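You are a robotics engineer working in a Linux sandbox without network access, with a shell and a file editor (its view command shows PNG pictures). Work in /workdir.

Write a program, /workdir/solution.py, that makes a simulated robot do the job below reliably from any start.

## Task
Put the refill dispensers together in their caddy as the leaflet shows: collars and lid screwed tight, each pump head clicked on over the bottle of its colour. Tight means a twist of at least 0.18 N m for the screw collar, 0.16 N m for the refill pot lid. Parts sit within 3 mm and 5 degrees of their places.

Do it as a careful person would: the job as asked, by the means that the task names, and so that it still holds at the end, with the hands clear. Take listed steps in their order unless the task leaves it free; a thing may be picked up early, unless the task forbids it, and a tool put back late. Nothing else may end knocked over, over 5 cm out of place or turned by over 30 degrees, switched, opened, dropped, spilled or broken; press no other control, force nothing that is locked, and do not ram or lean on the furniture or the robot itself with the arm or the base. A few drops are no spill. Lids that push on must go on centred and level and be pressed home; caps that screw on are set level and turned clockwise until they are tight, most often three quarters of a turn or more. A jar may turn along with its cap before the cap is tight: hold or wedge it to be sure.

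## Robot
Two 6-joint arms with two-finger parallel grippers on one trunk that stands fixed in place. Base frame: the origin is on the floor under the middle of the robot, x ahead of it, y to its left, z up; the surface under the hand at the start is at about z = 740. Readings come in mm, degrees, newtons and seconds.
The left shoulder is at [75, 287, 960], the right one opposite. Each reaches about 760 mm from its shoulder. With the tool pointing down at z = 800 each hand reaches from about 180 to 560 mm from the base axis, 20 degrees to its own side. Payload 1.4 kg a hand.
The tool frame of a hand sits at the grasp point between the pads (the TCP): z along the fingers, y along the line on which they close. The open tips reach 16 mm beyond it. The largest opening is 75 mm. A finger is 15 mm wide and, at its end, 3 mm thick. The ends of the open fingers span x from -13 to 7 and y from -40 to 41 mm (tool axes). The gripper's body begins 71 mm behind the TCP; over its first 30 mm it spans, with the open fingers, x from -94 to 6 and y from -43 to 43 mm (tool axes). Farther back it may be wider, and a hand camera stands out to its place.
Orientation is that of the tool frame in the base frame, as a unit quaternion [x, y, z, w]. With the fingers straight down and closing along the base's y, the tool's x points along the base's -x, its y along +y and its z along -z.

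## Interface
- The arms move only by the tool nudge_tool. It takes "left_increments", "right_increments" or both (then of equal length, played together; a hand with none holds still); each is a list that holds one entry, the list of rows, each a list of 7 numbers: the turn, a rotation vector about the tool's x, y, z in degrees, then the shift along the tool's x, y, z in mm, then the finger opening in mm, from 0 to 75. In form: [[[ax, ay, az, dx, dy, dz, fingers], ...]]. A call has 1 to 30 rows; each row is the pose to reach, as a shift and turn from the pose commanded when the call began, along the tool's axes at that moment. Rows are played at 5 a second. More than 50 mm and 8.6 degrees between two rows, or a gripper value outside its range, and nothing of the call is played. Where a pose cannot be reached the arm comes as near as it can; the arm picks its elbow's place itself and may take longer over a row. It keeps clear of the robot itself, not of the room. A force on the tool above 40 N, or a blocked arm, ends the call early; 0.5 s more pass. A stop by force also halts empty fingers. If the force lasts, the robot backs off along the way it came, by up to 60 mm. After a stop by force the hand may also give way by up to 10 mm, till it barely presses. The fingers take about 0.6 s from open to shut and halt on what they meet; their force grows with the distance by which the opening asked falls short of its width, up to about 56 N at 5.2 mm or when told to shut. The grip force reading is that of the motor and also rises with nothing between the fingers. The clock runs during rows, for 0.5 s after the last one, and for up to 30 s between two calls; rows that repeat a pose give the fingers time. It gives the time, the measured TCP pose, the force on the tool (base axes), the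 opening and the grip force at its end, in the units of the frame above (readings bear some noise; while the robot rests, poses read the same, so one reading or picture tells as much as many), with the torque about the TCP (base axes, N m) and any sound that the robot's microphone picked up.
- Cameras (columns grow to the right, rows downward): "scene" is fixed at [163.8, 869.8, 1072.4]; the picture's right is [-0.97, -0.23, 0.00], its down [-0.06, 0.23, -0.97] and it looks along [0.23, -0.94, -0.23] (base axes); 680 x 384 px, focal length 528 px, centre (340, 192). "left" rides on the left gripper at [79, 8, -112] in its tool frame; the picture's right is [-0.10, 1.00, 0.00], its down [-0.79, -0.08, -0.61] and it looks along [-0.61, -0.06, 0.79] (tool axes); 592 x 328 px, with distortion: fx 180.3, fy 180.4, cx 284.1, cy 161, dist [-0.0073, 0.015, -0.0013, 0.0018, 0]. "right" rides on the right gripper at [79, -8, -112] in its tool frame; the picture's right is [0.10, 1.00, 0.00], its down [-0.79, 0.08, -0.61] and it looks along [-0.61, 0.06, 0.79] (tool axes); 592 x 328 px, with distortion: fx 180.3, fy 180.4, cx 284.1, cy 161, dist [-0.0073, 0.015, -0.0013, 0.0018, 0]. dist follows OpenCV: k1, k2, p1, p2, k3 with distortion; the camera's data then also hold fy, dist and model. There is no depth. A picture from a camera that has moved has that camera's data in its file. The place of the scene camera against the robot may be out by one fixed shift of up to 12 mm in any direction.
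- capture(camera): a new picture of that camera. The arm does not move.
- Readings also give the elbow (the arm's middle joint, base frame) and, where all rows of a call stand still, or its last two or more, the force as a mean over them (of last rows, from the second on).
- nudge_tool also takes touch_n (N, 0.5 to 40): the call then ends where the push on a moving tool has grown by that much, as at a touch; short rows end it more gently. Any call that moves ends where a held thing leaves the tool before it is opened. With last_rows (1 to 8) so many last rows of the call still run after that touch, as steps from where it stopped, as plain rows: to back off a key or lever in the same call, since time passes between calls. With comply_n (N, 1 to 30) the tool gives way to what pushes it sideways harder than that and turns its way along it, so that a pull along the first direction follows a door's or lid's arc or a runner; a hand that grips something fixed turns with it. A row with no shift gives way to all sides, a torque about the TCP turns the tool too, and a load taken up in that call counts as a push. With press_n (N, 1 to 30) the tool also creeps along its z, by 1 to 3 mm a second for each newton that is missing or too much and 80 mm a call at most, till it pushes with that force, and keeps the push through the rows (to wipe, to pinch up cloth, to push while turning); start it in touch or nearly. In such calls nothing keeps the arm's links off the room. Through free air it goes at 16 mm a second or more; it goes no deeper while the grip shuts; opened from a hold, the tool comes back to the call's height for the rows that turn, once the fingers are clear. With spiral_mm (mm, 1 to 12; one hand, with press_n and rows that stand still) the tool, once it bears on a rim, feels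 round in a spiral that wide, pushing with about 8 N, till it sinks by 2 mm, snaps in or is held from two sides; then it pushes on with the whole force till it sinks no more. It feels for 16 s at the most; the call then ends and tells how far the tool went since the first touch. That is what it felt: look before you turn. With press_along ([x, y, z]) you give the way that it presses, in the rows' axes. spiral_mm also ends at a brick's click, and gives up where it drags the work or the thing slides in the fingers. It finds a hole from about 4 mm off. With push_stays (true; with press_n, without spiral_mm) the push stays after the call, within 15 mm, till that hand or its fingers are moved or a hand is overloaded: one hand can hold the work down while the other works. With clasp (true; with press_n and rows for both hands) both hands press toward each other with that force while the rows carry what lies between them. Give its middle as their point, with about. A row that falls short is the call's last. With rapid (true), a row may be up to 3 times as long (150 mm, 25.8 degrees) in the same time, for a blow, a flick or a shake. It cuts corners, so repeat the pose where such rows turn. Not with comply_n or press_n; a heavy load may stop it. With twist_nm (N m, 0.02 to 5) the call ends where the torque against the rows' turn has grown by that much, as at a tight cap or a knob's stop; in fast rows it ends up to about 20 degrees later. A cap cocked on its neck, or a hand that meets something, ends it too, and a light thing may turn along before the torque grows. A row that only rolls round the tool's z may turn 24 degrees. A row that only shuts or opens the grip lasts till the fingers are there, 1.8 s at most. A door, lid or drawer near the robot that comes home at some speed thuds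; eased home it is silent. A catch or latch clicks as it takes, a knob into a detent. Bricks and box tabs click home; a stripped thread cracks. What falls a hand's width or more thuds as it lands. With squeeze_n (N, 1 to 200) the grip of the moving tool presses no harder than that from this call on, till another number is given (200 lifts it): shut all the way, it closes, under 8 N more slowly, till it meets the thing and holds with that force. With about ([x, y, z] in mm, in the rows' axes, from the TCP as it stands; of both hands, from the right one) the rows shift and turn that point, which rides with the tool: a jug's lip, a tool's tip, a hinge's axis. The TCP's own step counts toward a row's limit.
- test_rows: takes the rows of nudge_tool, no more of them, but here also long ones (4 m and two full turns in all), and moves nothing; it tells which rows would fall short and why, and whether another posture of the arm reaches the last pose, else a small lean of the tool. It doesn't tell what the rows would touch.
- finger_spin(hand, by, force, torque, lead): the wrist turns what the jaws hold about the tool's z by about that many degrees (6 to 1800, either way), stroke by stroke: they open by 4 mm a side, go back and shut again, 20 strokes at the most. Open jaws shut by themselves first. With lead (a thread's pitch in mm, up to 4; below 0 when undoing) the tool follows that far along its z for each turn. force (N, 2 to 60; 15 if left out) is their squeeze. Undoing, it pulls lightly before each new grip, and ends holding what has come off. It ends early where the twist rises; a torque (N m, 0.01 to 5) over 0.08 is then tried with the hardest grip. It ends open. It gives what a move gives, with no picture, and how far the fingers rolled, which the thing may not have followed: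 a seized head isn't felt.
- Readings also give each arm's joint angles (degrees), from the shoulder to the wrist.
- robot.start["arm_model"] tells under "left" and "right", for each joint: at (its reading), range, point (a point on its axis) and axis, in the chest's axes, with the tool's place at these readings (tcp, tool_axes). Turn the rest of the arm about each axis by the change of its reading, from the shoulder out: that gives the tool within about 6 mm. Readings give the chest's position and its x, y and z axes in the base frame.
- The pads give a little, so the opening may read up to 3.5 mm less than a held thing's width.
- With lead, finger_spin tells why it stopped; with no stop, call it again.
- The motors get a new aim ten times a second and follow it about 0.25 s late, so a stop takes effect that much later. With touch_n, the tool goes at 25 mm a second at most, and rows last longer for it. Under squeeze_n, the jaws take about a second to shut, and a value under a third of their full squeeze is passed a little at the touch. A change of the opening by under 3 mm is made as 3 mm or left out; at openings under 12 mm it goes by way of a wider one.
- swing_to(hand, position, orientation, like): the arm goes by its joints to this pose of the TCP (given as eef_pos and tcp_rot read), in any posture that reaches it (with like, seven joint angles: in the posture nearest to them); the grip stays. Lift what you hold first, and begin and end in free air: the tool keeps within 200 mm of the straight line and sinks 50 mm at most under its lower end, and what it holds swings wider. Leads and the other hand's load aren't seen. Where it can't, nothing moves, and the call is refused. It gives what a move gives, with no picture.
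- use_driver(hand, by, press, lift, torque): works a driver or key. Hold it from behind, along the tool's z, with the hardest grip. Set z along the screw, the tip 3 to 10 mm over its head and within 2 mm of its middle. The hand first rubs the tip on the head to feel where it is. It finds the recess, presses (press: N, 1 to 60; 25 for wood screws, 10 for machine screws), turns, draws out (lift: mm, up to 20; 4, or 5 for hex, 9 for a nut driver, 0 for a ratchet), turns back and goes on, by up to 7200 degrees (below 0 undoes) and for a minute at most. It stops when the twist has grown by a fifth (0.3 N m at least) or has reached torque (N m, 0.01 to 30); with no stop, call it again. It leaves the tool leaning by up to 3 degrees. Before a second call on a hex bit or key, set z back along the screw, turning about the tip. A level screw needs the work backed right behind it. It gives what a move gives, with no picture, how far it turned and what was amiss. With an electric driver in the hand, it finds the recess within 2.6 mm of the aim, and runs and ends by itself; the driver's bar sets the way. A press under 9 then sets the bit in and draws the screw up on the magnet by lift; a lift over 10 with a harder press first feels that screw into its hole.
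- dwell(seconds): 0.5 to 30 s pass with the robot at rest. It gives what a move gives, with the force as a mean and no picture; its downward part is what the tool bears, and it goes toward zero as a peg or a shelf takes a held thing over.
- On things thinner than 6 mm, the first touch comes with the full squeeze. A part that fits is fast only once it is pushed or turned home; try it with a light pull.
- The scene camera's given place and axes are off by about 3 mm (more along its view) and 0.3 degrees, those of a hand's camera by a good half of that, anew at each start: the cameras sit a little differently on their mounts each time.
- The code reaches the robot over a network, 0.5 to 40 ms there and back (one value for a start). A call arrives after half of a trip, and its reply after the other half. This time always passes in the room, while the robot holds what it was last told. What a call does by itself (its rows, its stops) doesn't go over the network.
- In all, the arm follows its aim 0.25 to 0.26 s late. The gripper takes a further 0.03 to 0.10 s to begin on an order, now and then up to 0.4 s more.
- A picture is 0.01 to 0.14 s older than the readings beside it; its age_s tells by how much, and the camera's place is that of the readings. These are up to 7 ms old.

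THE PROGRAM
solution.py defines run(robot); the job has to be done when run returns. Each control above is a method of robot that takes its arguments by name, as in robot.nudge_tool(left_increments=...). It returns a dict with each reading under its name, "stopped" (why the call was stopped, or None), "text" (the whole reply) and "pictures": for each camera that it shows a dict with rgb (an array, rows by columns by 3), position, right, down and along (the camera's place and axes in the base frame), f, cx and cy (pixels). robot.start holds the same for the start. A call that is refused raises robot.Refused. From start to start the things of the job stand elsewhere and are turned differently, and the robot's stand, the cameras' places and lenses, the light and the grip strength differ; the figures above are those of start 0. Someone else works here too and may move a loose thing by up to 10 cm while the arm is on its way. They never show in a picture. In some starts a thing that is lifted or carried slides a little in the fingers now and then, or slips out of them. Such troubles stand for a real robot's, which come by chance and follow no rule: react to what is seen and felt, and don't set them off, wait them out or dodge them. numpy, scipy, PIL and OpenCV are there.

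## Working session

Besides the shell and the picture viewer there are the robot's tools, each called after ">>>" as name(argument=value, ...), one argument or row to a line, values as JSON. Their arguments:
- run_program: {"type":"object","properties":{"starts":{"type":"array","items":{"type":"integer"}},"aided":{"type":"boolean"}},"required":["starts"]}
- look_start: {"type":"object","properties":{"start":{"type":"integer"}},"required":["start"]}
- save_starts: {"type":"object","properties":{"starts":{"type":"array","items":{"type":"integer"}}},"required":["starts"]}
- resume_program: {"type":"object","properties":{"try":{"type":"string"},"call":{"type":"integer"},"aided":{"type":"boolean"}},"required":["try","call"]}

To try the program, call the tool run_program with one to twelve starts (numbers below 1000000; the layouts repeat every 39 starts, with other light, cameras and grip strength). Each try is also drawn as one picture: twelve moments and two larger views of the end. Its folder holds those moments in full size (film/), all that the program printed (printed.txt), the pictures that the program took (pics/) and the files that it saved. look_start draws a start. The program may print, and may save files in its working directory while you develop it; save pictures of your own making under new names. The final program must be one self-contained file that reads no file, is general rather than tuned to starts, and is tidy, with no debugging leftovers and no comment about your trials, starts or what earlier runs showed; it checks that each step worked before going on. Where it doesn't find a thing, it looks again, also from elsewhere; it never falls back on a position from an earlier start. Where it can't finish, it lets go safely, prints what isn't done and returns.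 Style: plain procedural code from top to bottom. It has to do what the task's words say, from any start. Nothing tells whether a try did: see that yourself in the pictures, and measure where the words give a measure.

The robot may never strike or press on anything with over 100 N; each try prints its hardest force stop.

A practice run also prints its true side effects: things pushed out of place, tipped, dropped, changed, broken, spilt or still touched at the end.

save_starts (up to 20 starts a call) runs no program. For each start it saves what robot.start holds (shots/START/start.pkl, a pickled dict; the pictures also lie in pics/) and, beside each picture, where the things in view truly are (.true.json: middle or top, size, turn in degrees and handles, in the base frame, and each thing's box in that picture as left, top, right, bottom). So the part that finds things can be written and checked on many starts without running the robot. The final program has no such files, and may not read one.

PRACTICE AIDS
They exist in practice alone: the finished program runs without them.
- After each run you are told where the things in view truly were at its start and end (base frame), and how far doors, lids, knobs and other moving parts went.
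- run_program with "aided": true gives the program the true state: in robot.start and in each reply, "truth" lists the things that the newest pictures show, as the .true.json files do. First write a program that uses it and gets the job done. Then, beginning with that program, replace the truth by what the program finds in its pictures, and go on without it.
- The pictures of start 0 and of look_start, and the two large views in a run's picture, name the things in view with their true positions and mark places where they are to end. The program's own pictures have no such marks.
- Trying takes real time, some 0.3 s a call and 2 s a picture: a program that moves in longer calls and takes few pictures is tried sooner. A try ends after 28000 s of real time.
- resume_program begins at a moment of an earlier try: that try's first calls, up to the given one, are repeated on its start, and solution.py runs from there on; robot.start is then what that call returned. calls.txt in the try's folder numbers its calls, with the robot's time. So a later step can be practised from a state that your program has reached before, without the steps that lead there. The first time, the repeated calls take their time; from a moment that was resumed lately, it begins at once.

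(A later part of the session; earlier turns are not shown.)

```bash
cd /workdir; cat src/60_clear.py src/62_looking.py
```

```text
# ---------------------------------------------------------------- keeping clear

@functools.lru_cache(None)
def gripper_balls(opening):
    """Balls that make up the hand and fill the gap between its fingers, as rows of centre and radius in the tool frame."""
    balls = []
    for z in (16, 10, 3, -4, -12, -20, -29, -38, -48, -56, -62, -70):
        front = np.interp(-z, (-16, 20, 48, 62), (-6, -42, -74, -94))
        thick = np.interp(-z, (-16, 20, 48, 62), (3, 11, 22, 26))
        thin = np.interp(-z, (20, 48), (3, thick))
        for share in np.linspace(0, 1, int((7 - front) / 12) + 2):
            inner, outer = opening / 2, opening / 2 + thick + share * (thin - thick)
            balls += [(7 + share * (front - 7), y, z, 0) for y in (-outer, -inner, 0, inner, outer)]
    balls += [(x, y, -86, 16) for x in (-79, -56, -32, -9) for y in (-28, -9, 9, 28)]
    balls += [(-44, 0, -120, 32), (-44, 0, -166, 45), (87, 0, -123, 25)] + [(x, 0, -127, 8) for x in (5, 25, 45)]
    return np.array(balls)


@functools.lru_cache(None)
def thing_balls(kind):
    """Points on a thing's skin, in the form of gripper_balls."""
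    points = []
    for is_round, low, high in SOLIDS[kind]:
        for z in np.linspace(low[2], high[2], int((high[2] - low[2]) / 12) + 2):
            if is_round:
                points += [high[0] * heading(angle) + z * UP for angle in range(0, 360, 45)]
            else:
                xs, ys = (np.linspace(low[i], high[i], int((high[i] - low[i]) / 14) + 2) for i in (0, 1))
                points += [(x, y, z) for x in xs for y in ys[[0, -1]]] + [(x, y, z) for x in xs[[0, -1]] for y in ys]
    return np.c_[points, np.zeros(len(points))]


def placed(T, balls):
    return np.c_[apply(T, balls[:, :3]), balls[:, 3]]


def gap_to(thing, balls):
    """The least distance between balls and a thing."""
    local = (balls[:, :3] - thing.T[:3, 3]) @ thing.T[:3, :3]
    nearest = np.inf
    for is_round, low, high in SOLIDS[thing.kind]:
        out = np.abs(local - (low + high) / 2) - (high - low) / 2
        if is_round:
            out = np.c_[np.hypot(local[:, 0], local[:, 1]) - high[0], out[:, 2]]
        distance = np.linalg.norm(np.maximum(out, 0), axis=1) + np.minimum(out.max(1), 0)
        nearest = min(nearest, (distance - balls[:, 3]).min())
    return nearest


def clearance(balls, skip=()):
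    """The least distance between balls and the things that stand about, up to 40."""
    nearest = 40.0
    low, high = (balls[:, :3] - balls[:, 3:]).min(0) - nearest, (balls[:, :3] + balls[:, 3:]).max(0) + nearest
    for thing in things_of("shelf", "leaflet", "wall", "cloth", "rack", "bay", *RESTS):
        if thing.held is None and thing not in skip:
            middle, half = extent(thing.kind)
            middle, half = apply(thing.T, middle), np.abs(thing.T[:3, :3]) @ half
            if (middle + half > low).all() and (middle - half < high).all():
                nearest = min(nearest, gap_to(thing, balls))
    return nearest


def headroom(balls):
    """How far the lowest ball is over the table or a board."""
    return (balls[:, 2] - balls[:, 3] - ground_at(balls[:, :3], 5)).min()


def hand_balls(hand):
    """The hand with what it holds."""
    balls, load = gripper_balls(round(width(hand))), S.holding[hand]
    return balls if load is None else np.vstack([balls, placed(load.held, thing_balls(load.kind))])


def arm_balls(hand, q):
    """Balls that make up the elbow, the forearm and the wrist's motors, in the base frame."""
    _, points, axes = arm_chain(hand, q + S.zero[hand])
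    middles = [points[2], (points[2] + points[3]) / 2, points[3], points[4] + 55 * SIDE[hand] * axes[4]]
    return placed(S.stand[hand], np.c_[middles, [55, 45, 45, 42]])


def drawn_in(hand, T):
    """The pose, brought toward the shoulder as far as the arm's reach asks for; or None."""
    inward = unit((shoulder(hand) - T[:3, 3]) * [1, 1, 0])
    for distance in range(0, 160, 10):
        nearer = pose(T[:3, 3] + distance * inward, T[:3, :3])
        if joint_room(joints_at(hand, nearer)) > 3:
            return nearer
    return None


def travel(hand, goal, opening=None):
    """Takes the hand up, across and down to the goal, no higher than it must go to clear everything."""
    if S.working not in (None, hand):
        travel(S.working, parking_pose(S.working))
    S.working = hand
    S.visited.append(goal)
    start, balls = aim(hand), hand_balls(hand)
    if opening is not None:
        balls = np.vstack([balls, gripper_balls(round(opening))])
    enough = min(4, *(clearance(placed(T, balls)) - 1 for T in (start, goal)))
    is_plumb = np.abs(difference(goal, start)[[0, 1, 3, 4, 5]]).max() < 8
    ways = [(0, [S.aim[hand]], way) for way in [straight(hand, start, goal, 20)] if way and is_plumb]
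    for height in () if ways else np.arange(min(start[2, 3], goal[2, 3]), 1100, 20):
        a, b = (drawn_in(hand, raised(T, height - T[2, 3])) if height > T[2, 3] else T for T in (start, goal))
        up, down = (None, None) if a is None or b is None else (straight(hand, start, a, 25), straight(hand, b, goal, 20))
        if up and down:
            qa, qb = up[-1], joints_at(hand, b)
            across = np.vstack([part for q in np.linspace(qa, qb, 4 + int(np.abs(qb - qa).max() / 2.5))
                                for part in (placed(tool_at(hand, q), balls), arm_balls(hand, q) - [0, 0, 0, 12])])
            ends = clearance(np.vstack([placed(tool_at(hand, q), balls) for q in up + down]))
            lack = max(17 - min(clearance(across), headroom(across)), 0) + 3 * max(enough - ends, 0)
            ways.append((lack, up, sweep(hand, qa, qb) + down))
            if lack == 0:
                break
    lack, up, onward = min(ways, key=lambda way: way[0], default=(np.inf, None, None))
    if lack > 0:
        note("  travel lacks", round(lack, 1))
    if lack > 18:
        raise Mishap("there is no free way")
    play(hand, up + onward + onward[-1:], opening, len(up) - 1)
    check_way(hand)


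def stance_cost(hand, T, opening, rise, skip=(), wanted=12.0):
    """How bad it is to come down from a height to pose T and work there; infinite where it cannot be done."""
    q = joints_at(hand, T)
    room = joint_room(q)
    if room < 4 or (room := min(room, joint_room(joints_at(hand, raised(T, rise))))) < 4:
        return np.inf
    balls = placed(T, gripper_balls(round(opening)))
    column = np.vstack([balls + [0, 0, z, 0] for z in np.linspace(0, rise, int(np.ceil(rise / 15)) + 1)])
    gap = min(clearance(np.vstack([column, arm_balls(hand, q)]), skip), headroom(balls[balls[:, 3] > 0]))
    if gap < wanted / 4:
        return np.inf
    failures = sum(np.linalg.norm((T - failed)[:2, 3]) < 12 and np.abs(T - failed)[:3, :3].max() < 0.2 for failed in S.failed)
    return (max(22 - room, 0) / 12) ** 2 + (3 * max(1 - gap / wanted, 0)) ** 2 + (q[5] / 100) ** 2 + 3 * failures
# ---------------------------------------------------------------- looking closely

def hidden_share(eye, target, blinds):
    """How much of what lies round a point these things hide from an eye."""
    points = target + 8 * np.vstack([np.eye(3), -np.eye(3)])
    return np.any([is_hidden(apply(inverse(b.T), eye), apply(inverse(b.T), points), b.kind, 3) for b in blinds], 0).mean()


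def viewpoint(target, distance, skip=(), direction=None):
    """The best hand and pose for a picture of a point, if asked from a direction; and how bad they are."""
    best = np.inf, None, None
    blinds = [thing for thing in things_of("rack", *RESTS) if thing not in skip]
    hands = [hand for hand in SIDE if S.holding[hand] is None]
    for hand, yaw, pitch, lean, extra in itertools.product(hands, (0, -35, 35, -70, 70), (12, 25, 0, 38, 50), (19, 7), (0, 35, 70)):
        R = tool_axes(bearing(target - shoulder(hand)) + yaw, pitch)
        ray = R @ rot_y(-lean) @ UP
        eye = target - (distance + extra) * ray
        cost = 0.5 * (hand != S.working) + (extra / 40) ** 2 + 4 * (pitch > 40)
        cost += 12 * (1 + ray @ direction) if direction is not None else (yaw / 90) ** 2 + ((pitch + lean - 30) / 25) ** 2
        T = pose(eye - R @ MOUNT[hand][:3, 3], R)
        if cost < best[0] and (cost := cost + stance_cost(hand, T, 75, 0, wanted=35)) < best[0]:
            best = min(best, (cost + 8 * hidden_share(eye, target, blinds), hand, T), key=lambda option: option[0])
    return best


def look_at(target, distance, skip=(), direction=None):
    _, hand, T = viewpoint(target, distance, skip, direction)
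    if hand is None:
        raise Mishap("no hand can get a view of the place")
    travel(hand, T, 75)
    return look(hand)


def slant(angle):
    """The direction of a camera that looks down at a slant, from the robot's side or by an angle beside it."""
    return unit(UP - 0.6 * heading(angle))


def standing(thing, loose, upward=0.3):
    """The freedoms of a thing that stands on something."""
    is_round = thing.kind in ("lid", "collar", "insert") and abs(thing.T[2, 2]) > 0.9
    return [loose, loose, upward, 0.1, 0.1, 0.01 if is_round else loose * (3 if thing.kind == "head" else 1)]


def refit(thing, views, spread, reaches=(4, 3, 2, 2), scatter=0.0, about=None):
    """Fits a thing anew near where it is thought to be; tells whether the views bear that out, None where they hide it."""
    others = [other for other in things_of("rack", *RESTS) if other is not thing]
    shifts = [np.zeros(3)] + [scatter * heading(angle) for angle in range(0, 360, 60) if scatter]
    yaws = (0, -8, 8) if thing.kind in ("head", *JARS) and spread[5] > 2 else (0,)
    starts = [moved(thing.T, np.r_[shift, 0, 0, yaw]) for shift in shifts for yaw in yaws]
    fits = [fit_edges(thing, T, views, spread, reaches, others, SWELL[thing.kind], about) for T in starts]
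    fit = max(fits, key=lambda fit: fit.match - 0.012 * np.linalg.norm(difference(fit.T, thing.T) * [1, 1, 1, 0, 0, 0.5 * (thing.kind in JARS)]))
    note("  refit", thing.kind, fit.count, round(fit.match, 2), round(fit.size, 3), difference(fit.T, thing.T))
    if fit.count < 12:
        return None
    if fit.match < (0.55 if thing.kind in ("caddy", "rack") else 0.45):
        return False
    thing.T, thing.match = fit.T, fit.match
    if thing is S.caddy:
        follow_caddy()
    return True


def rack_places():
    return [S.rack.T @ pose([along, 0, 10]) for along in RACK_HOLES]


def in_rack(thing):
    return thing.kind == "insert" and thing.seat is None and thing.T is not None and thing.T[2, 2] > 0.9


def loose_parts():
    return [thing for thing in S.things if thing.colour and thing.seat is None and thing.held is None and not in_rack(thing)]


def resight(thing, views, loose, reaches=(4, 3, 2, 2), scatter=0.0):
    """Like refit for a thing that stands about; an insert in the rack is placed by the rack."""
    if in_rack(thing):
        rack, board = S.rack, things_of("board")[0]
        rack.T = board.T @ pose([0, RACK_Y, BOARD_TOP])
        if refit(rack, views[-1:], [4, 4, 1, 0.2, 0.2, 2], (6, 4, 3, 2, 2), 6):
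            board.T = pose([*apply(rack.T, [0, -RACK_Y, 0])[:2], TABLE], rot_z(bearing(rack.T[:, 0])))
            S.bay.T = rack.T
            for insert in filter(in_rack, things_of("insert")):
                insert.T = min(rack_places(), key=lambda T: np.linalg.norm((T - insert.T)[:3, 3]))
            sight = pose(thing.T[:3, 3], rot_z(bearing((thing.T - views[-1].camera)[:, 3])))
            return refit(thing, views, [0.3, 1.5, 0.3, 0.1, 0.1, 0.01], (3, 2, 2), about=sight)
    is_grazing = unit(views[-1].camera[:3, 3] - centre(thing))[2] < 0.45
    return refit(thing, views, standing(thing, loose, 1.5 if is_grazing else 0.3), reaches, scatter)


def sweeps(last):
    """Ever more pictures in which to look for a thing: round its last place, then all over the table."""
    if last is not None:
        yield [look_at(last, 300, direction=slant(angle)) for angle in (-50, 50)]
    board, tray = things_of("board")[0], things_of("tray")[0]
    sides = [(board, -1), (tray, 1)] if last is None or last[1] < 0 else [(tray, 1), (board, -1)]
    for near, side in sides:
        yield [look_at(near.T[:3, 3] + [x, side * y, 0], 270, direction=unit(UP - [0.4, 0, 0]))
               for x, y in ((-90, 110), (150, 90), (150, -90), (-90, -110), (-60, -280), (120, -280))]


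def locate(thing):
    """Finds a loose thing from close by, and looks farther round where it is not at its last place."""
    last, views = None if thing.T is None else centre(thing), []
    distance = 190 + np.linalg.norm(extent(thing.kind)[1])
    for direction in () if last is None else (None, slant(-45), slant(45)) if in_rack(thing) else (None,):
        views.append(look_at(last, distance, [thing], direction))
        if in_rack(thing) and resight(thing, views[-1:], 3, scatter=4):
            return
    if views and find(thing, views, last) and thing.score > 1.5 and thing.T[2, 2] > 0.9:
        return
    all_views = []
    for views in itertools.chain([views] if views else [], sweeps(last)):
        all_views += views
        if find(thing, views):
            place = centre(thing)
            close = [look_at(place, distance, [thing], slant(angle)) for angle in (-45, 45)]
            if find(thing, close, place):
                return
    find_all([part for part in loose_parts() if part.colour == thing.colour], all_views)
    raise Mishap("it is not to be seen")


def follow_caddy():
    """Moves what sits in the caddy along with it."""
    for thing in S.things:
        if thing.seat is not None:
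            thing.T = seat_at(*thing.seat)


def seat_at(pocket, height):
    return S.caddy.T @ seat_pose(pocket, height)


def likely_caddies(views):
    """Poses near which the views may show the caddy, going by its empty pockets and by the colours of its jars."""
    jars, yaw = [jar for jar in things_of(*JARS) if jar.seat], bearing(S.caddy.T[:, 0])
    guesses = [pose(T[:3, 3], rot_z(yaw + wrap(bearing(T[:, 0]) - yaw, 180))) @ pose([along, 0, 0])
               for view in views if len(jars) < 3 for _, T in caddy_guesses(view)[:2] for along in (0, -62, 62)]
    layers = []
    for jar in jars:
        share, x = share_maps(views, (jar.colour,), jar.T[2, 3] + SOLIDS[jar.kind][0][2][2])[0], POCKETS[jar.seat[0]]
        layers += [(share, x - 20, x + 20, -20, 20, 2), (share, x - 32, x + 32, -32, 32, -0.7)]
    if layers:
        T = best_patch(layers, yaw + np.arange(-60, 61, 4), True)
        guesses += [T] + [moved(T, np.r_[size * heading(angle), 0, 0, 0]) for size in (9, 18) for angle in range(0, 360, 45)]
    return guesses


def locate_caddy():
    """Finds the caddy from close by, and looks farther round where it is not at its last place."""
    caddy, inside = S.caddy, [thing for thing in S.things if thing.seat]
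    enough = 0.75 - 0.035 * min(len(inside), 4)

    def shows(view):
        return refit(caddy, [view], standing(caddy, 5), (6, 4, 3, 2, 2)) and caddy.match > enough

    first = look_at(centre(caddy), 260, inside + [caddy])
    if shows(first):
        return
    for views in itertools.chain([[first]], sweeps(centre(caddy))):
        fits = [fit_edges(caddy, T, views, standing(caddy, 10), (7, 5, 3, 2, 2), inside) for T in likely_caddies(views)]
        best = max(fits, key=lambda fit: fit.match * (fit.count > 60))
        note("  caddy search", len(views), best.count, best.match, difference(best.T, caddy.T))
        if best.match > enough and best.count > 60:
            caddy.T = best.T
            follow_caddy()
            if shows(look_at(centre(caddy), 260, inside + [caddy])):
                return
    raise Mishap("the caddy is not to be seen")


def lettering(view, side):
    """How much more fine detail the middle of a long side of the caddy has than the wood round it."""
    along, up = np.meshgrid(np.arange(-60, 60.1, 0.5), np.arange(4, 26.1, 0.5))
    face = apply(S.caddy.T, np.stack([along, np.full_like(along, 38 * side), up], -1))
    light = np.log(sample(view.image.mean(2), project(view.lens, view.camera, face), cv2.INTER_CUBIC).clip(0) + 4)
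    detail = np.abs(cv2.GaussianBlur(light, (0, 0), 1.5, sigmaY=2.5) - cv2.GaussianBlur(light, (0, 0), 6, sigmaY=2.5))
    band = np.abs(up - 15) < 5
    return np.percentile(detail[band & (np.abs(along) < 26)], 75) / np.percentile(detail[np.abs(along) > 32], 75)


def find_front():
    """Tells the caddy's front by its logo, and turns its pose round where that is on the other side."""
    caddy, votes = S.caddy, []
    faces = [(side, apply(caddy.T, [0, 38 * side, 15]), unit(1.3 * side * caddy.T[:3, 1] + UP)) for side in (-1, 1)]
    side, middle, direction = min(faces, key=lambda face: viewpoint(face[1], 150, [caddy], face[2])[0])
    for turn in (0, -25, 25):
        view = look_at(middle, 150, [caddy], rot_z(turn) @ direction)
        if not refit(caddy, [view], standing(caddy, 5), (6, 4, 3, 2, 2)):
            raise Mishap("it is not where it was")
        votes.append(np.log(lettering(view, side) / 1.7))
        note("  lettering", side, np.exp(votes[-1]) * 1.7)
        if abs(sum(votes)) > 0.35:
            break
    if (sum(votes) > 0) == (side > 0):
        caddy.T = caddy.T @ pose([0, 0, 0], rot_z(180))
```

```bash
cd /workdir; cat src/65_grips.py src/70_handling.py
```

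```text
# ---------------------------------------------------------------- choosing grips

# Width, height of the pads' middle over the foot, and how far that point lies beyond the TCP.
GRIP = {"bottle": (40, 60, 0), "pot": (40, 35, 7), "lid": (43.4, 11, 8), "collar": (30, 11.5, 8),
        "head": (18, 11.5, 8), "insert": (12, 97, 8), "caddy": (21, 23, 6)}
# From what height a thing is taken, and from what height it is put.
RISE = {"bottle": (60, 45), "pot": (50, 45), "lid": (45, 30), "collar": (45, 50), "head": (45, 30),
        "insert": (95, 100), "caddy": (45, 20)}
# After what turn about its axis a thing looks the same, as far as grips go.
PERIOD = {"bottle": 90, "pot": 90, "lid": 15, "collar": 15, "insert": 15, "head": 360, "caddy": 360}
ENDWISE = (0, 13.5, 166.5, 180, 193.5, 346.5)  # grips on a head from its back to the tip of its nozzle


def grips(kind, rolls):
    """The grips on a kind of thing, as the hand's yaw, pitch and roll in the thing's frame."""
    yaws = {"caddy": (90, 270), "head": (65, 90, 115, 262, 270, 278) + ENDWISE}.get(kind, range(0, 360, PERIOD[kind]))
    low, high = {"caddy": (7.5, 45), "insert": (-45, 60)}.get(kind, (-180, 180))
    return itertools.product(yaws, np.arange(low, high, 7.5), rolls)


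def is_endwise(kind, yaw):
    return kind == "head" and yaw in ENDWISE


def grip_width(kind, yaw):
    return 35 if is_endwise(kind, yaw) else GRIP[kind][0]


@functools.lru_cache(None)
def grip_pose(kind, yaw, pitch, roll=0):
    """The tool's pose in the frame of a thing that it grips."""
    _, height, beyond = GRIP[kind]
    R = tool_axes(yaw, pitch, roll)
    if is_endwise(kind, yaw):
        return pose([0, -8.5, 11 if 40 < pitch < 75 else 13.5] - R @ [0, 0, 7 if abs(pitch) < 40 else 11], R)
    return pose(height * UP - beyond * R[:, 2], R)


def sinking(T, size, opening):
    """By how much a pose has to be raised for the fingers to stay off the ground between two openings."""
    balls = np.vstack([gripper_balls(round(gap)) for gap in (size, (size + opening) / 2, opening)])
    return max(2.2 - headroom(placed(T, balls[balls[:, 3] == 0])), 0)


def stack_at(T):
    """The things that stand on the upright axis through pose T."""
    return [thing for thing in things_of(*RESTS) if np.linalg.norm((thing.T - T)[:2, 3]) < 8]


def stances(thing, places, putting, seated=False, rolls=(0,), ignored=()):
    """For each hand and grip, the cheapest of the places (cost, pose) at which it can take or put the thing."""
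    kind, best = thing.kind, {}
    for extra, T in sorted(places, key=lambda place: place[0]):
        skip = [thing, *ignored] + (stack_at(T) if seated else []) + ([S.rack, S.bay] if kind == "insert" and T[2, 2] > 0.9 else [])
        for grip in grips(kind, rolls):
            yaw, pitch, roll = grip
            P, size, endwise = T @ grip_pose(kind, *grip), grip_width(kind, yaw), is_endwise(kind, yaw)
            if P[2, 2] > -0.55 or abs(P[2, 1]) > 0.1 + abs(roll) / 57 or seated and endwise:
                continue
            base = extra + ((180 - tilt_of(P)) / 28) ** 2 + (roll / 12) ** 2
            base += 1.5 * np.cos(np.radians(yaw)) ** 2 * seated
            base += endwise * (2 + (yaw % 180 > 0) + 8 * (P[2, 0] < -0.45 and not putting))
            base += seated * (max(abs(pitch) - (15 if kind == "head" else 22.5), 0) / 5) ** 2
            hands = [hand for hand in SIDE if base < best.get((hand, grip), (np.inf,))[0] and joint_room(joints_at(hand, P)) > 3]
            opening, allowed = size + (10 if putting else 17), 9 if putting or endwise and T[2, 2] < 0.9 else 5.5
            sink = sinking(P, size, opening) if hands and P[2, 3] < TABLE + 45 else 0
            for hand in hands if sink < (allowed if putting or abs(T[2, 2]) < 0.9 else 10.5) else ():
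                known = best.get((hand, grip), (np.inf,))[0]
                cost = base + (2.4 * sink / allowed) ** 2 + stance_cost(hand, raised(P, sink), opening, RISE[kind][putting], skip)
                if cost < known and not putting and kind != "insert":
                    eye = (P @ MOUNT[hand])[:3, 3]
                    cost += sum(1.5 * hidden_share(eye + UP * z, apply(T, middle_of(kind)), [S.rack]) for z in (0, 12, 45))
                if cost < known:
                    best[hand, grip] = cost, T
    return best


def in_the_way(thing):
    """The loose part that most hinders the grip that would else be best for a thing, or None."""
    loose = [other for other in loose_parts() if other is not thing and other.T is not None]
    takes = stances(thing, [(0, thing.T)], False, ignored=loose)
    if not takes:
        return None
    grip = min(takes, key=lambda take: takes[take][0])[1]
    balls = placed(thing.T @ grip_pose(thing.kind, *grip), gripper_balls(round(grip_width(thing.kind, grip[0]) + 17)))
    return min((other for other in loose if gap_to(other, balls) < 12), key=lambda other: gap_to(other, balls), default=None)


def endings(kind, puts, slack=(0,), known=()):
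    """For each way to hold a thing, the cheapest of these puts and those known; it may be let go askew by the slack."""
    ends = dict(known)
    for ((hand, put), (cost, T)), askew in itertools.product(puts.items(), slack):
        key, end = (hand, put[0] % PERIOD[kind], wrap(put[1] + askew), put[2]), (cost + (askew / 7) ** 2, put, T)
        ends[key] = min(ends.get(key, end), end, key=lambda option: option[0])
    return ends


def link(kind, takes, ends):
    """The cheapest way to take and put with one grip."""
    plan = SimpleNamespace(cost=np.inf)
    for (hand, take), (cost, _) in takes.items():
        more, put, T = ends.get((hand, take[0] % PERIOD[kind], *take[1:]), (np.inf, None, None))
        if cost + more < plan.cost:
            plan = SimpleNamespace(cost=cost + more, hand=hand, take=take, put=put, goal=T,
                                   turn=grip_pose(kind, *put) @ inverse(grip_pose(kind, *take)))
    return plan


def room_map(skip):
    """For each cell of the table, how far it is to the nearest thing or edge."""
    free = S.table.astype(np.uint8)
    for thing in things_of("tray", "board", "leaflet", "wall", "rack", *RESTS):
        for points in hulls(thing.kind) if thing is not skip else ():
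            cells = cv2.convexHull(np.round((apply(thing.T, points)[:, 1::-1] - [YS[0], XS[0]]) / CELL).astype(np.int32))
            cv2.drawContours(free, [cells], 0, 0, 1 if thing.kind in ("tray", "board") else -1)
    return CELL * cv2.distanceTransform(free, cv2.DIST_L2, 5)


def room_for(kind, R, spots, room):
    """How much room a thing, turned by R, has on each of the spots."""
    points = spots[:, None] + ((thing_balls(kind)[:, :3] - middle_of(kind)) @ R.T)[:, :2]
    return sample(room, (points[..., ::-1] - [YS[0], XS[0]]) / CELL).min(1)


def free_places(thing, R, room, count):
    """Places (cost, pose) in easy reach where the thing, turned by R, has room to rest."""
    spots = np.array(list(itertools.product(range(270, 520, 15), range(-480, 481, 15))), float)
    gaps = room_for(thing.kind, R, spots, room)
    costs = (np.maximum(45 - gaps, 0) / 16) ** 2 + np.where(gaps > 9, 0, np.inf)
    costs += (np.linalg.norm(spots - centre(thing)[:2], axis=1) / 300) ** 2
    costs += np.min([((np.linalg.norm(spots - shoulder(hand)[:2], axis=1) - 350) / 70) ** 2 for hand in SIDE], 0)
    places = []
    while len(places) < count and costs.min() < np.inf:
        spot = spots[costs.argmin()]
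        places.append((costs.min(), resting(thing.kind, R, spot)))
        costs[np.linalg.norm(spots - spot, axis=1) < 70] = np.inf
    return places


def plan_relay(thing, takes, ends):
    """The best move to another place on the table, counting the moves that take the thing on from there.

    A small thing that stands far out may be taken with the fingers leaning sideways.
    """
    kind, room, best, rolls = thing.kind, room_map(thing), SimpleNamespace(cost=np.inf), (0,)
    if kind in ("lid", "collar", "head") and abs(thing.T[2, 2]) > 0.9 and all(cost > 6 for cost, _ in takes.values()):
        rolls = (0, -8, 8, -16, 16)
        takes = stances(thing, [(0, thing.T)], False, rolls=rolls)
    for rest in sorted(RESTS[kind], key=lambda R: -R[2, 2]):
        if takes and rest[2, 2] > thing.T[2, 2] - 0.2:
            yaws = range(0, PERIOD[kind] if abs(rest[2, 2]) > 0.9 else 360, 30)
            places = [(cost + 2 + link(kind, stances(thing, [(0, T)], False), ends).cost, T)
                      for yaw in yaws for cost, T in free_places(thing, rot_z(yaw) @ rest, room, 3)]
            puts = stances(thing, [place for place in places if place[0] < best.cost], True, rolls=rolls)
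            slack = (0,) if kind == "caddy" else (0, -7.5, 7.5, -15, 15)
            best = min(best, link(kind, takes, endings(kind, puts, slack)), key=lambda plan: plan.cost)
            ends = endings(kind, puts, slack, () if kind == "collar" else ends)
    return best


def plan_drag(thing):
    """The best hand, first pose and pull for shut fingertips that lean in from the robot's side over a thing's far edge."""
    best, points = (np.inf, None, None, None), placed(thing.T, thing_balls(thing.kind))
    for hand, aside, length in itertools.product(SIDE, (0, -15, 15, -30, 30, -45, 45), (35, 55, 75, 95)):
        outward = (centre(thing) - shoulder(hand))[:2]
        course = bearing(outward) + aside
        pull = -length * heading(course)
        way = np.vstack([points + np.r_[share * pull * (1 - 10 / length), 0] for share in (0.25, 0.5, 0.75, 1)])
        base = (aside / 30) ** 2 + (length / 60) ** 2 + (max(np.linalg.norm(outward) - length - 420, 0) / 25) ** 2
        base += (max(35 - gap_to(S.bay, way[-len(points):]), 0) / 12) ** 2 + (max(8 - clearance(way, [thing, S.bay]), 0) / 4) ** 2
        base += length * (ground_at(way[:, :3], 3).max() > ground_at(centre(thing)))
        far = ((points[:, :3] - centre(thing)) @ heading(course)).max()
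        for spin, lean, beyond in itertools.product((-90, 90), (45, 52, 58, 64), (11, 8, 5, 1)):
            R = tool_axes(course, lean) @ rot_z(spin)
            T = pose(np.r_[centre(thing)[:2], points[:, 2].max() + 3] + (far + beyond) * heading(course) - 16 * R[:, 2], R)
            cost = base + (lean / 40) ** 2 + ((11 - beyond) / 2) ** 2
            for share, rise, skip in ((0, 4, [thing, S.bay]), (0.5, 4, [thing, S.bay]), (1, 30, [thing])):
                cost += stance_cost(hand, pose(share * pull) @ T, 0, rise, skip, 8) if cost < best[0] else 0
            best = min(best, (cost, hand, T, pull), key=lambda option: option[0])
    return best


def caddy_places():
    """Places (cost, pose) for the caddy at which both hands can work on it."""
    room, places = room_map(S.caddy), []
    spots = np.array(list(itertools.product(range(300, 481, 15), range(-150, 166, 15))), float)
    for yaw in range(0, 181, 10):
        pockets = spots[:, None] + np.outer(POCKETS, heading(yaw)[:2])
        left, right = (np.linalg.norm(pockets - shoulder(hand)[:2], axis=2) for hand in SIDE)
        costs = (np.maximum(np.c_[right[:, :3] - 400, left[:, :3] - 460, left[:, 3] - 420], 0) ** 2).sum(1) / 40 ** 2
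        costs += (np.maximum(320 - pockets[..., 0], 0) ** 2).sum(1) / 25 ** 2 + 2 * np.cos(np.radians(yaw)) ** 2
        gaps = room_for("caddy", rot_z(yaw), spots, room)
        costs += (np.maximum(35 - gaps, 0) / 14) ** 2
        places += [(cost, pose([*spot, TABLE], rot_z(yaw))) for cost, spot, gap in zip(costs, spots, gaps) if gap > 11]
    return sorted(places, key=lambda place: place[0])[:10]
# ---------------------------------------------------------------- taking and putting

SQUEEZE = {"bottle": 200, "pot": 200, "lid": 30, "collar": 30, "head": 200, "insert": 25, "caddy": 200}
WEIGHT = {"bottle": 0.8, "pot": 0.5, "lid": 0.1, "collar": 0.1, "head": 0.1, "insert": 0.1, "caddy": 1.5}


def held_pose(hand):
    return tool(hand) @ S.holding[hand].held


def measure_load(thing, views, T, before):
    """The pose of a thing in the fingers of a tool at T; it may have slid down and tipped about their line."""
    others, swell = [other for other in things_of("rack", *RESTS) if other is not thing], SWELL[thing.kind]
    pads = pose(apply(T, [0, 0, GRIP[thing.kind][2]]), rot_z(bearing(T[:, 1]) - 90))
    tips = thing.kind in ("bottle", "pot", "insert")
    firm = fit_edges(thing, before, views, [0.15, 0.4, 0.15, 0.2, 0.2, 0.3], (2, 2), others, swell, pads)
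    tilts = (0,) if not tips else (0, -4, 4) if firm.match > 0.4 else range(-32, 33, 4)
    slid = max((fit_edges(thing, turned(raised(before, -slide), pads[:3, 3], tilt * pads[:3, 1]), views,
                          [0.15, 0.4, 2, 0.2, 2 if tips else 0.5, 0.3], (3, 2, 2), others, swell, pads)
                for slide in (0, 3, 6, 9, 12) for tilt in tilts),
               key=lambda fit: fit.match - 0.006 * np.abs(difference(fit.T, before)[2:]).sum())
    drift = np.abs(difference(firm.T, before)[:3]).max()
    return slid if slid.match > max(firm.match + 0.1 - 0.15 * (drift > 1), 0.6) and slid.T[2, 3] < before[2, 3] + 1 else firm


def check_load(hand):
    """Measures anew how the held thing lies in the fingers; a thin insert is seen against three backgrounds."""
    thing, start, views = S.holding[hand], aim(hand), []
    for aside in (-9, 9, 0) if thing.kind == "insert" else (0,):
        if views or aside:
            go(hand, start @ pose([0, aside, 0]))
        views.append(look(hand))
    for view in views:
        view.camera = views[-1].camera
    fit = measure_load(thing, views, tool(hand), held_pose(hand))
    note("  load", thing.kind, fit.count, round(fit.match, 2), round(fit.size, 3), difference(fit.T, held_pose(hand)), width(hand))
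    thing.T, thing.held = fit.T, inverse(tool(hand)) @ fit.T
    return views[-1]


def shut_on(hand, expected, squeeze):
    """Shuts the fingers; opens them again where they do not hold something of the expected width."""
    opening = S.opening[hand]
    play(hand, [S.q[hand]] * 2, 0, 1, squeeze_n=squeeze)
    if not -5 < width(hand) - expected < 3 + expected / 12:
        found = width(hand)
        set_fingers(hand, opening)
        raise Mishap(f"the fingers shut to {found:.0f} mm instead of {expected:.0f} mm")


def pick(thing, plan):
    """Comes down on a thing with two looks on the way, grips it and lifts it."""
    hand, kind, views = plan.hand, thing.kind, []
    grip, size = grip_pose(kind, *plan.take), grip_width(kind, plan.take[0])

    def over(height):
        return raised(thing.T @ grip, height + sinking(thing.T @ grip, size, size + 17))

    travel(hand, over(45), size + 17)
    for height, reaches in ((12, (6, 4, 3, 2, 2)), (0, (4, 3, 2, 2))):
        views.append(look(hand))
        if resight(thing, views[-1:], 4, reaches) is False or not in_rack(thing) and resight(thing, views, 2) is False:
            raise Mishap("it is not where it was")
        creep(hand, over(height), 12 if height else 4)
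    settle(hand, over(0), 1.0)
    miss = difference(tool(hand), thing.T @ grip)
    if np.linalg.norm(miss[:2]) > 3.5 or miss[2] > 12:
        raise Mishap("the hand does not get down to it")
    if is_endwise(kind, plan.take[0]) and thing.T[2, 2] < 0.9:
        creep(hand, over(-6), 2)
    shut_on(hand, size, 20 if is_endwise(kind, plan.take[0]) else SQUEEZE[kind])
    T = tool(hand)
    thing.T = pose(-T[:3, 1] * (inverse(T) @ thing.T @ grip)[1, 3]) @ thing.T
    if kind in JARS:  # the pads have turned its flat sides their way
        thing.T = turned(thing.T, centre(thing), UP * difference(T, thing.T @ grip)[5])
        refit(thing, [look(hand)], [3, 3, 0.3, 0.1, 0.1, 0.2], scatter=4.5)
    else:  # a shallow grip may have squeezed it along the pads
        refit(thing, [look(hand)], standing(thing, 0.4 if in_rack(thing) else 1.5), scatter=5 if miss[2] > 6 else 1.5)
    thing.home, thing.held, thing.grip_width, S.holding[hand] = thing.T, inverse(T) @ thing.T, width(hand), thing
    note("  shut", width(hand), difference(thing.held, inverse(grip)))
    S.load[hand] = lead_for(hand, S.q[hand], UP * WEIGHT[kind], np.zeros(3))
    shift(hand, UP * (92 if in_rack(thing) else 25), pace=12)
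    if kind != "insert":
        leave_rack(hand)
        check_load(hand)


def empty(hand):
    thing = S.holding[hand]
    thing.T = held_pose(hand)
    thing.held, S.holding[hand], S.load[hand] = None, None, np.zeros(6)


def leave_rack(hand):
    """Moves fingertips or a load that are under the rack's top out to the side on which the hand is."""
    T, balls = tool(hand), hand_balls(hand)
    tip, root = apply(inverse(S.bay.T) @ T, np.array([[0, 0, 0], [0, 0, -90]]))
    out = np.sign(root[1]) * S.bay.T[:3, 1]
    if tip[2] < 70 and gap_to(S.bay, placed(T, balls)) < 2:
        distance = next((d for d in range(5, 90, 5) if gap_to(S.bay, placed(pose(d * out) @ T, balls)) > 5), 90)
        go(hand, pose(distance * out + 5 * UP) @ T, pace=12)


def withdraw(hand, height):
    """Lifts the hand straight up, as far as the arm's reach lets it."""
    leave_rack(hand)
    for rise in range(int(height), 0, -5):
        if straight(hand, aim(hand), raised(tool(hand), rise)):
            go(hand, raised(tool(hand), rise), pace=12)
            return


def let_go(hand, rise=45):
    opening = min(width(hand) + 12, 75)
    empty(hand)
    set_fingers(hand, opening)
    withdraw(hand, rise)


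def bear(hand, T, force, radii=(0, 0), turns=0.0):
    """Pushes the held thing down with a force at its pose T, circling from one radius to the other."""
    held, rows = S.holding[hand].held, []
    shares = np.linspace(0, 1, int(7 * turns))
    offsets = [np.interp(s, (0, 1), radii) * heading(360 * turns * s) for s in shares] + [np.zeros(3)] * 3
    for offset in offsets:
        q = joints_at(hand, moved(T @ inverse(held), np.r_[offset, 0, 0, 0]))
        if joint_room(q) < 0:
            raise Mishap("a pose is out of reach")
        rows.append(q + S.load[hand] + lead_for(hand, q, -UP * force, held[:3, 3]))
    play(hand, filled(hand, rows, 5, 1.2))


def relax(hand):
    """Takes a push off slowly."""
    play(hand, filled(hand, [S.q[hand] + S.load[hand]] * 2, 8, 2))


def hold_at(hand, T, tolerance=0.6):
    """Brings the held thing to pose T; tells whether it has got there."""
    held = S.holding[hand].held
    return settle(hand, T @ inverse(held), tolerance, held[:3, 3]) < 3


def set_down(hand, T, rest):
    """Puts the held thing on the table at pose T, from which it settles into the resting pose."""
    thing = S.holding[hand]
    T = resting(thing.kind, T[:3, :3], apply(rest, middle_of(thing.kind)))
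    travel(hand, raised(T, 22) @ inverse(thing.held))
    check_load(hand)
    T = raised(T, max(sinking(T @ inverse(thing.held), width(hand), width(hand) + 12) - 2, 0))
    creep(hand, raised(T, 0.5) @ inverse(thing.held))
    bear(hand, T, 2 + WEIGHT[thing.kind])
    let_go(hand, 60)
    thing.T = rest


def drag(thing):
    """Pulls a thing that cannot be gripped where it is toward the robot, with the fingertips hooked over its top."""
    cost, hand, T, pull = plan_drag(thing)
    note(" drag", cost, hand, T, pull)
    if cost == np.inf:
        raise Mishap("no hand can get at it")
    end = pose(pull) @ T
    travel(hand, raised(end, 30), 0)
    creep(hand, raised(end, 3), 12)
    if settle(hand, raised(T, 1), 1.0, tries=4) < 4:
        way = straight(hand, raised(T, -3.5), raised(end, -3.5), 5) or [S.q[hand]]
        play(hand, filled(hand, [q + lead_for(hand, q, -4 * UP, 16 * UP) for q in way[:1] * 4 + way + way[-1:]], 8, 2))
        thing.T = pose(0.8 * pull) @ thing.T
        relax(hand)
    withdraw(hand, 35)


def move_away(thing, hindered):
    """Stands a thing on a free spot far from the caddy and from the thing that it has hindered."""
    def places():
        room = room_map(thing)
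        for other, distance in ((hindered, 170), (S.caddy, 190)):
            room = room * (np.hypot(XS[:, None] - other.T[0, 3], YS - other.T[1, 3]) > distance)
        return [place for yaw in range(0, 360, 45) for place in free_places(thing, rot_z(yaw) @ thing.T[:3, :3], room, 3)]

    plan = fetch(thing, places, False, False)
    set_down(plan.hand, plan.goal @ plan.turn, plan.goal)


def fetch(thing, goals, seated, may_clear=True):
    """Takes a thing up so that it can be put at one of the goals; where no grip does, it or what hinders is moved first."""
    kind = thing.kind
    for _ in range(6):
        locate_caddy() if thing is S.caddy else locate(thing)
        takes, ends = stances(thing, [(0, thing.T)], False), endings(kind, stances(thing, goals(), True, seated))
        plan = link(kind, takes, {} if is_two_faced(kind, thing.T) else ends)
        relay = plan_relay(thing, takes, ends) if plan.cost > 14 else SimpleNamespace(cost=np.inf)
        note(" plan", thing.kind, thing.colour, centre(thing), round(tilt_of(thing.T)), round(bearing(thing.T[:, 0])), len(takes), len(ends),
             [(round(p.cost, 1), p.hand, p.take, p.put, p.goal[:3, 3], round(tilt_of(p.goal))) for p in (plan, relay) if hasattr(p, "hand")])
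        if plan.cost < relay.cost + 6:
            pick(thing, plan)
            return plan
        if relay.cost < np.inf:
            pick(thing, relay)
            set_down(relay.hand, relay.goal @ relay.turn, relay.goal)
        elif may_clear and not takes and (other := in_the_way(thing)) is not None:
            move_away(other, thing)
        elif ends and not in_rack(thing):
            drag(thing)
        else:
            break
    raise Mishap("no grip takes it there")


def put_aside(hand):
    """Puts the held thing on a free spot of the table, or an insert back into the rack."""
    thing = S.holding[hand]
    if thing.kind == "insert" and thing.home[2, 2] > 0.9:
        base = raised(thing.home, -REST["insert"])
        travel(hand, raised(base, HOVER["insert"][0]) @ inverse(thing.held))
        if not (descend(hand, base) and hold_at(hand, raised(base, CATCH["insert"] + 3)) and feel_in(hand, base)):
            raise Mishap("it does not go back into the rack")
        let_go(hand)
        return
    thing.T, room = held_pose(hand), room_map(thing)
    places = [(cost + stance_cost(hand, T @ inverse(thing.held), width(hand) + 12, RISE[thing.kind][1]), T)
              for yaw in range(0, 360, 45) for cost, T in free_places(thing, rot_z(yaw) @ thing.home[:3, :3], room, 3)]
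    cost, T = min(places, key=lambda place: place[0], default=(np.inf, None))
    if cost == np.inf:
        raise Mishap("there is no place to put it")
    set_down(hand, T, T)


def feel_down(hand):
    """Lowers the held thing step by step till something bears it, and lets it go there."""
    start = tool(hand)
    for depth in range(3, 150, 3):
        lower = raised(start, -depth)
        if not straight(hand, tool(hand), lower):
            break
        creep(hand, lower)
        if tool(hand)[2, 3] > lower[2, 3] + 3.5:
            break
    relax(hand)
    let_go(hand, 60)


def ease_aside(hand):
    """Puts a thing that lies in the fingers in an unknown way on a free spot of the table, by feel."""
    thing = S.holding[hand]
    thing.T = held_pose(hand)
    places = [raised(T, 45) @ inverse(thing.held) for _, T in free_places(thing, thing.T[:3, :3], room_map(thing), 8)]
    places = [T for T in places if stance_cost(hand, raised(T, -45), width(hand) + 12, 45) < np.inf]
    if not places:
        raise Mishap("there is no place to put it")
    withdraw(hand, 45)
    thing.held = inverse(tool(hand)) @ raised(held_pose(hand), -35)
    travel(hand, places[0])
    feel_down(hand)


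def recover(get_rid):
    """Gets the hands empty, by the way that is given, and clear after a mishap; tells whether they are."""
    try:
        for hand in sorted(SIDE, key=lambda hand: hand != S.working):
            thing = S.holding[hand]
            if thing is not None and width(hand) < 3:
                empty(hand)
                is_back = thing.kind == "insert" and np.linalg.norm((thing.T - thing.home)[:2, 3]) < 15
                thing.T = thing.home if is_back else resting(thing.kind, RESTS[thing.kind][0], centre(thing))
            elif thing is not None and width(hand) < thing.grip_width - 7.5:
                thing.grip_width, get_rid = width(hand), ease_aside
            if hand == S.working:
                relax(hand)
                if S.holding[hand] is None and S.opening[hand] == 0:
                    set_fingers(hand, min(width(hand) + 12, 75))
                withdraw(hand, 50 if S.holding[hand] is None else RISE[thing.kind][1])
            if S.holding[hand] is not None:
                get_rid(hand)
    except Mishap as mishap:
        print(f"getting clear: {mishap}")
        return False
    return True
```

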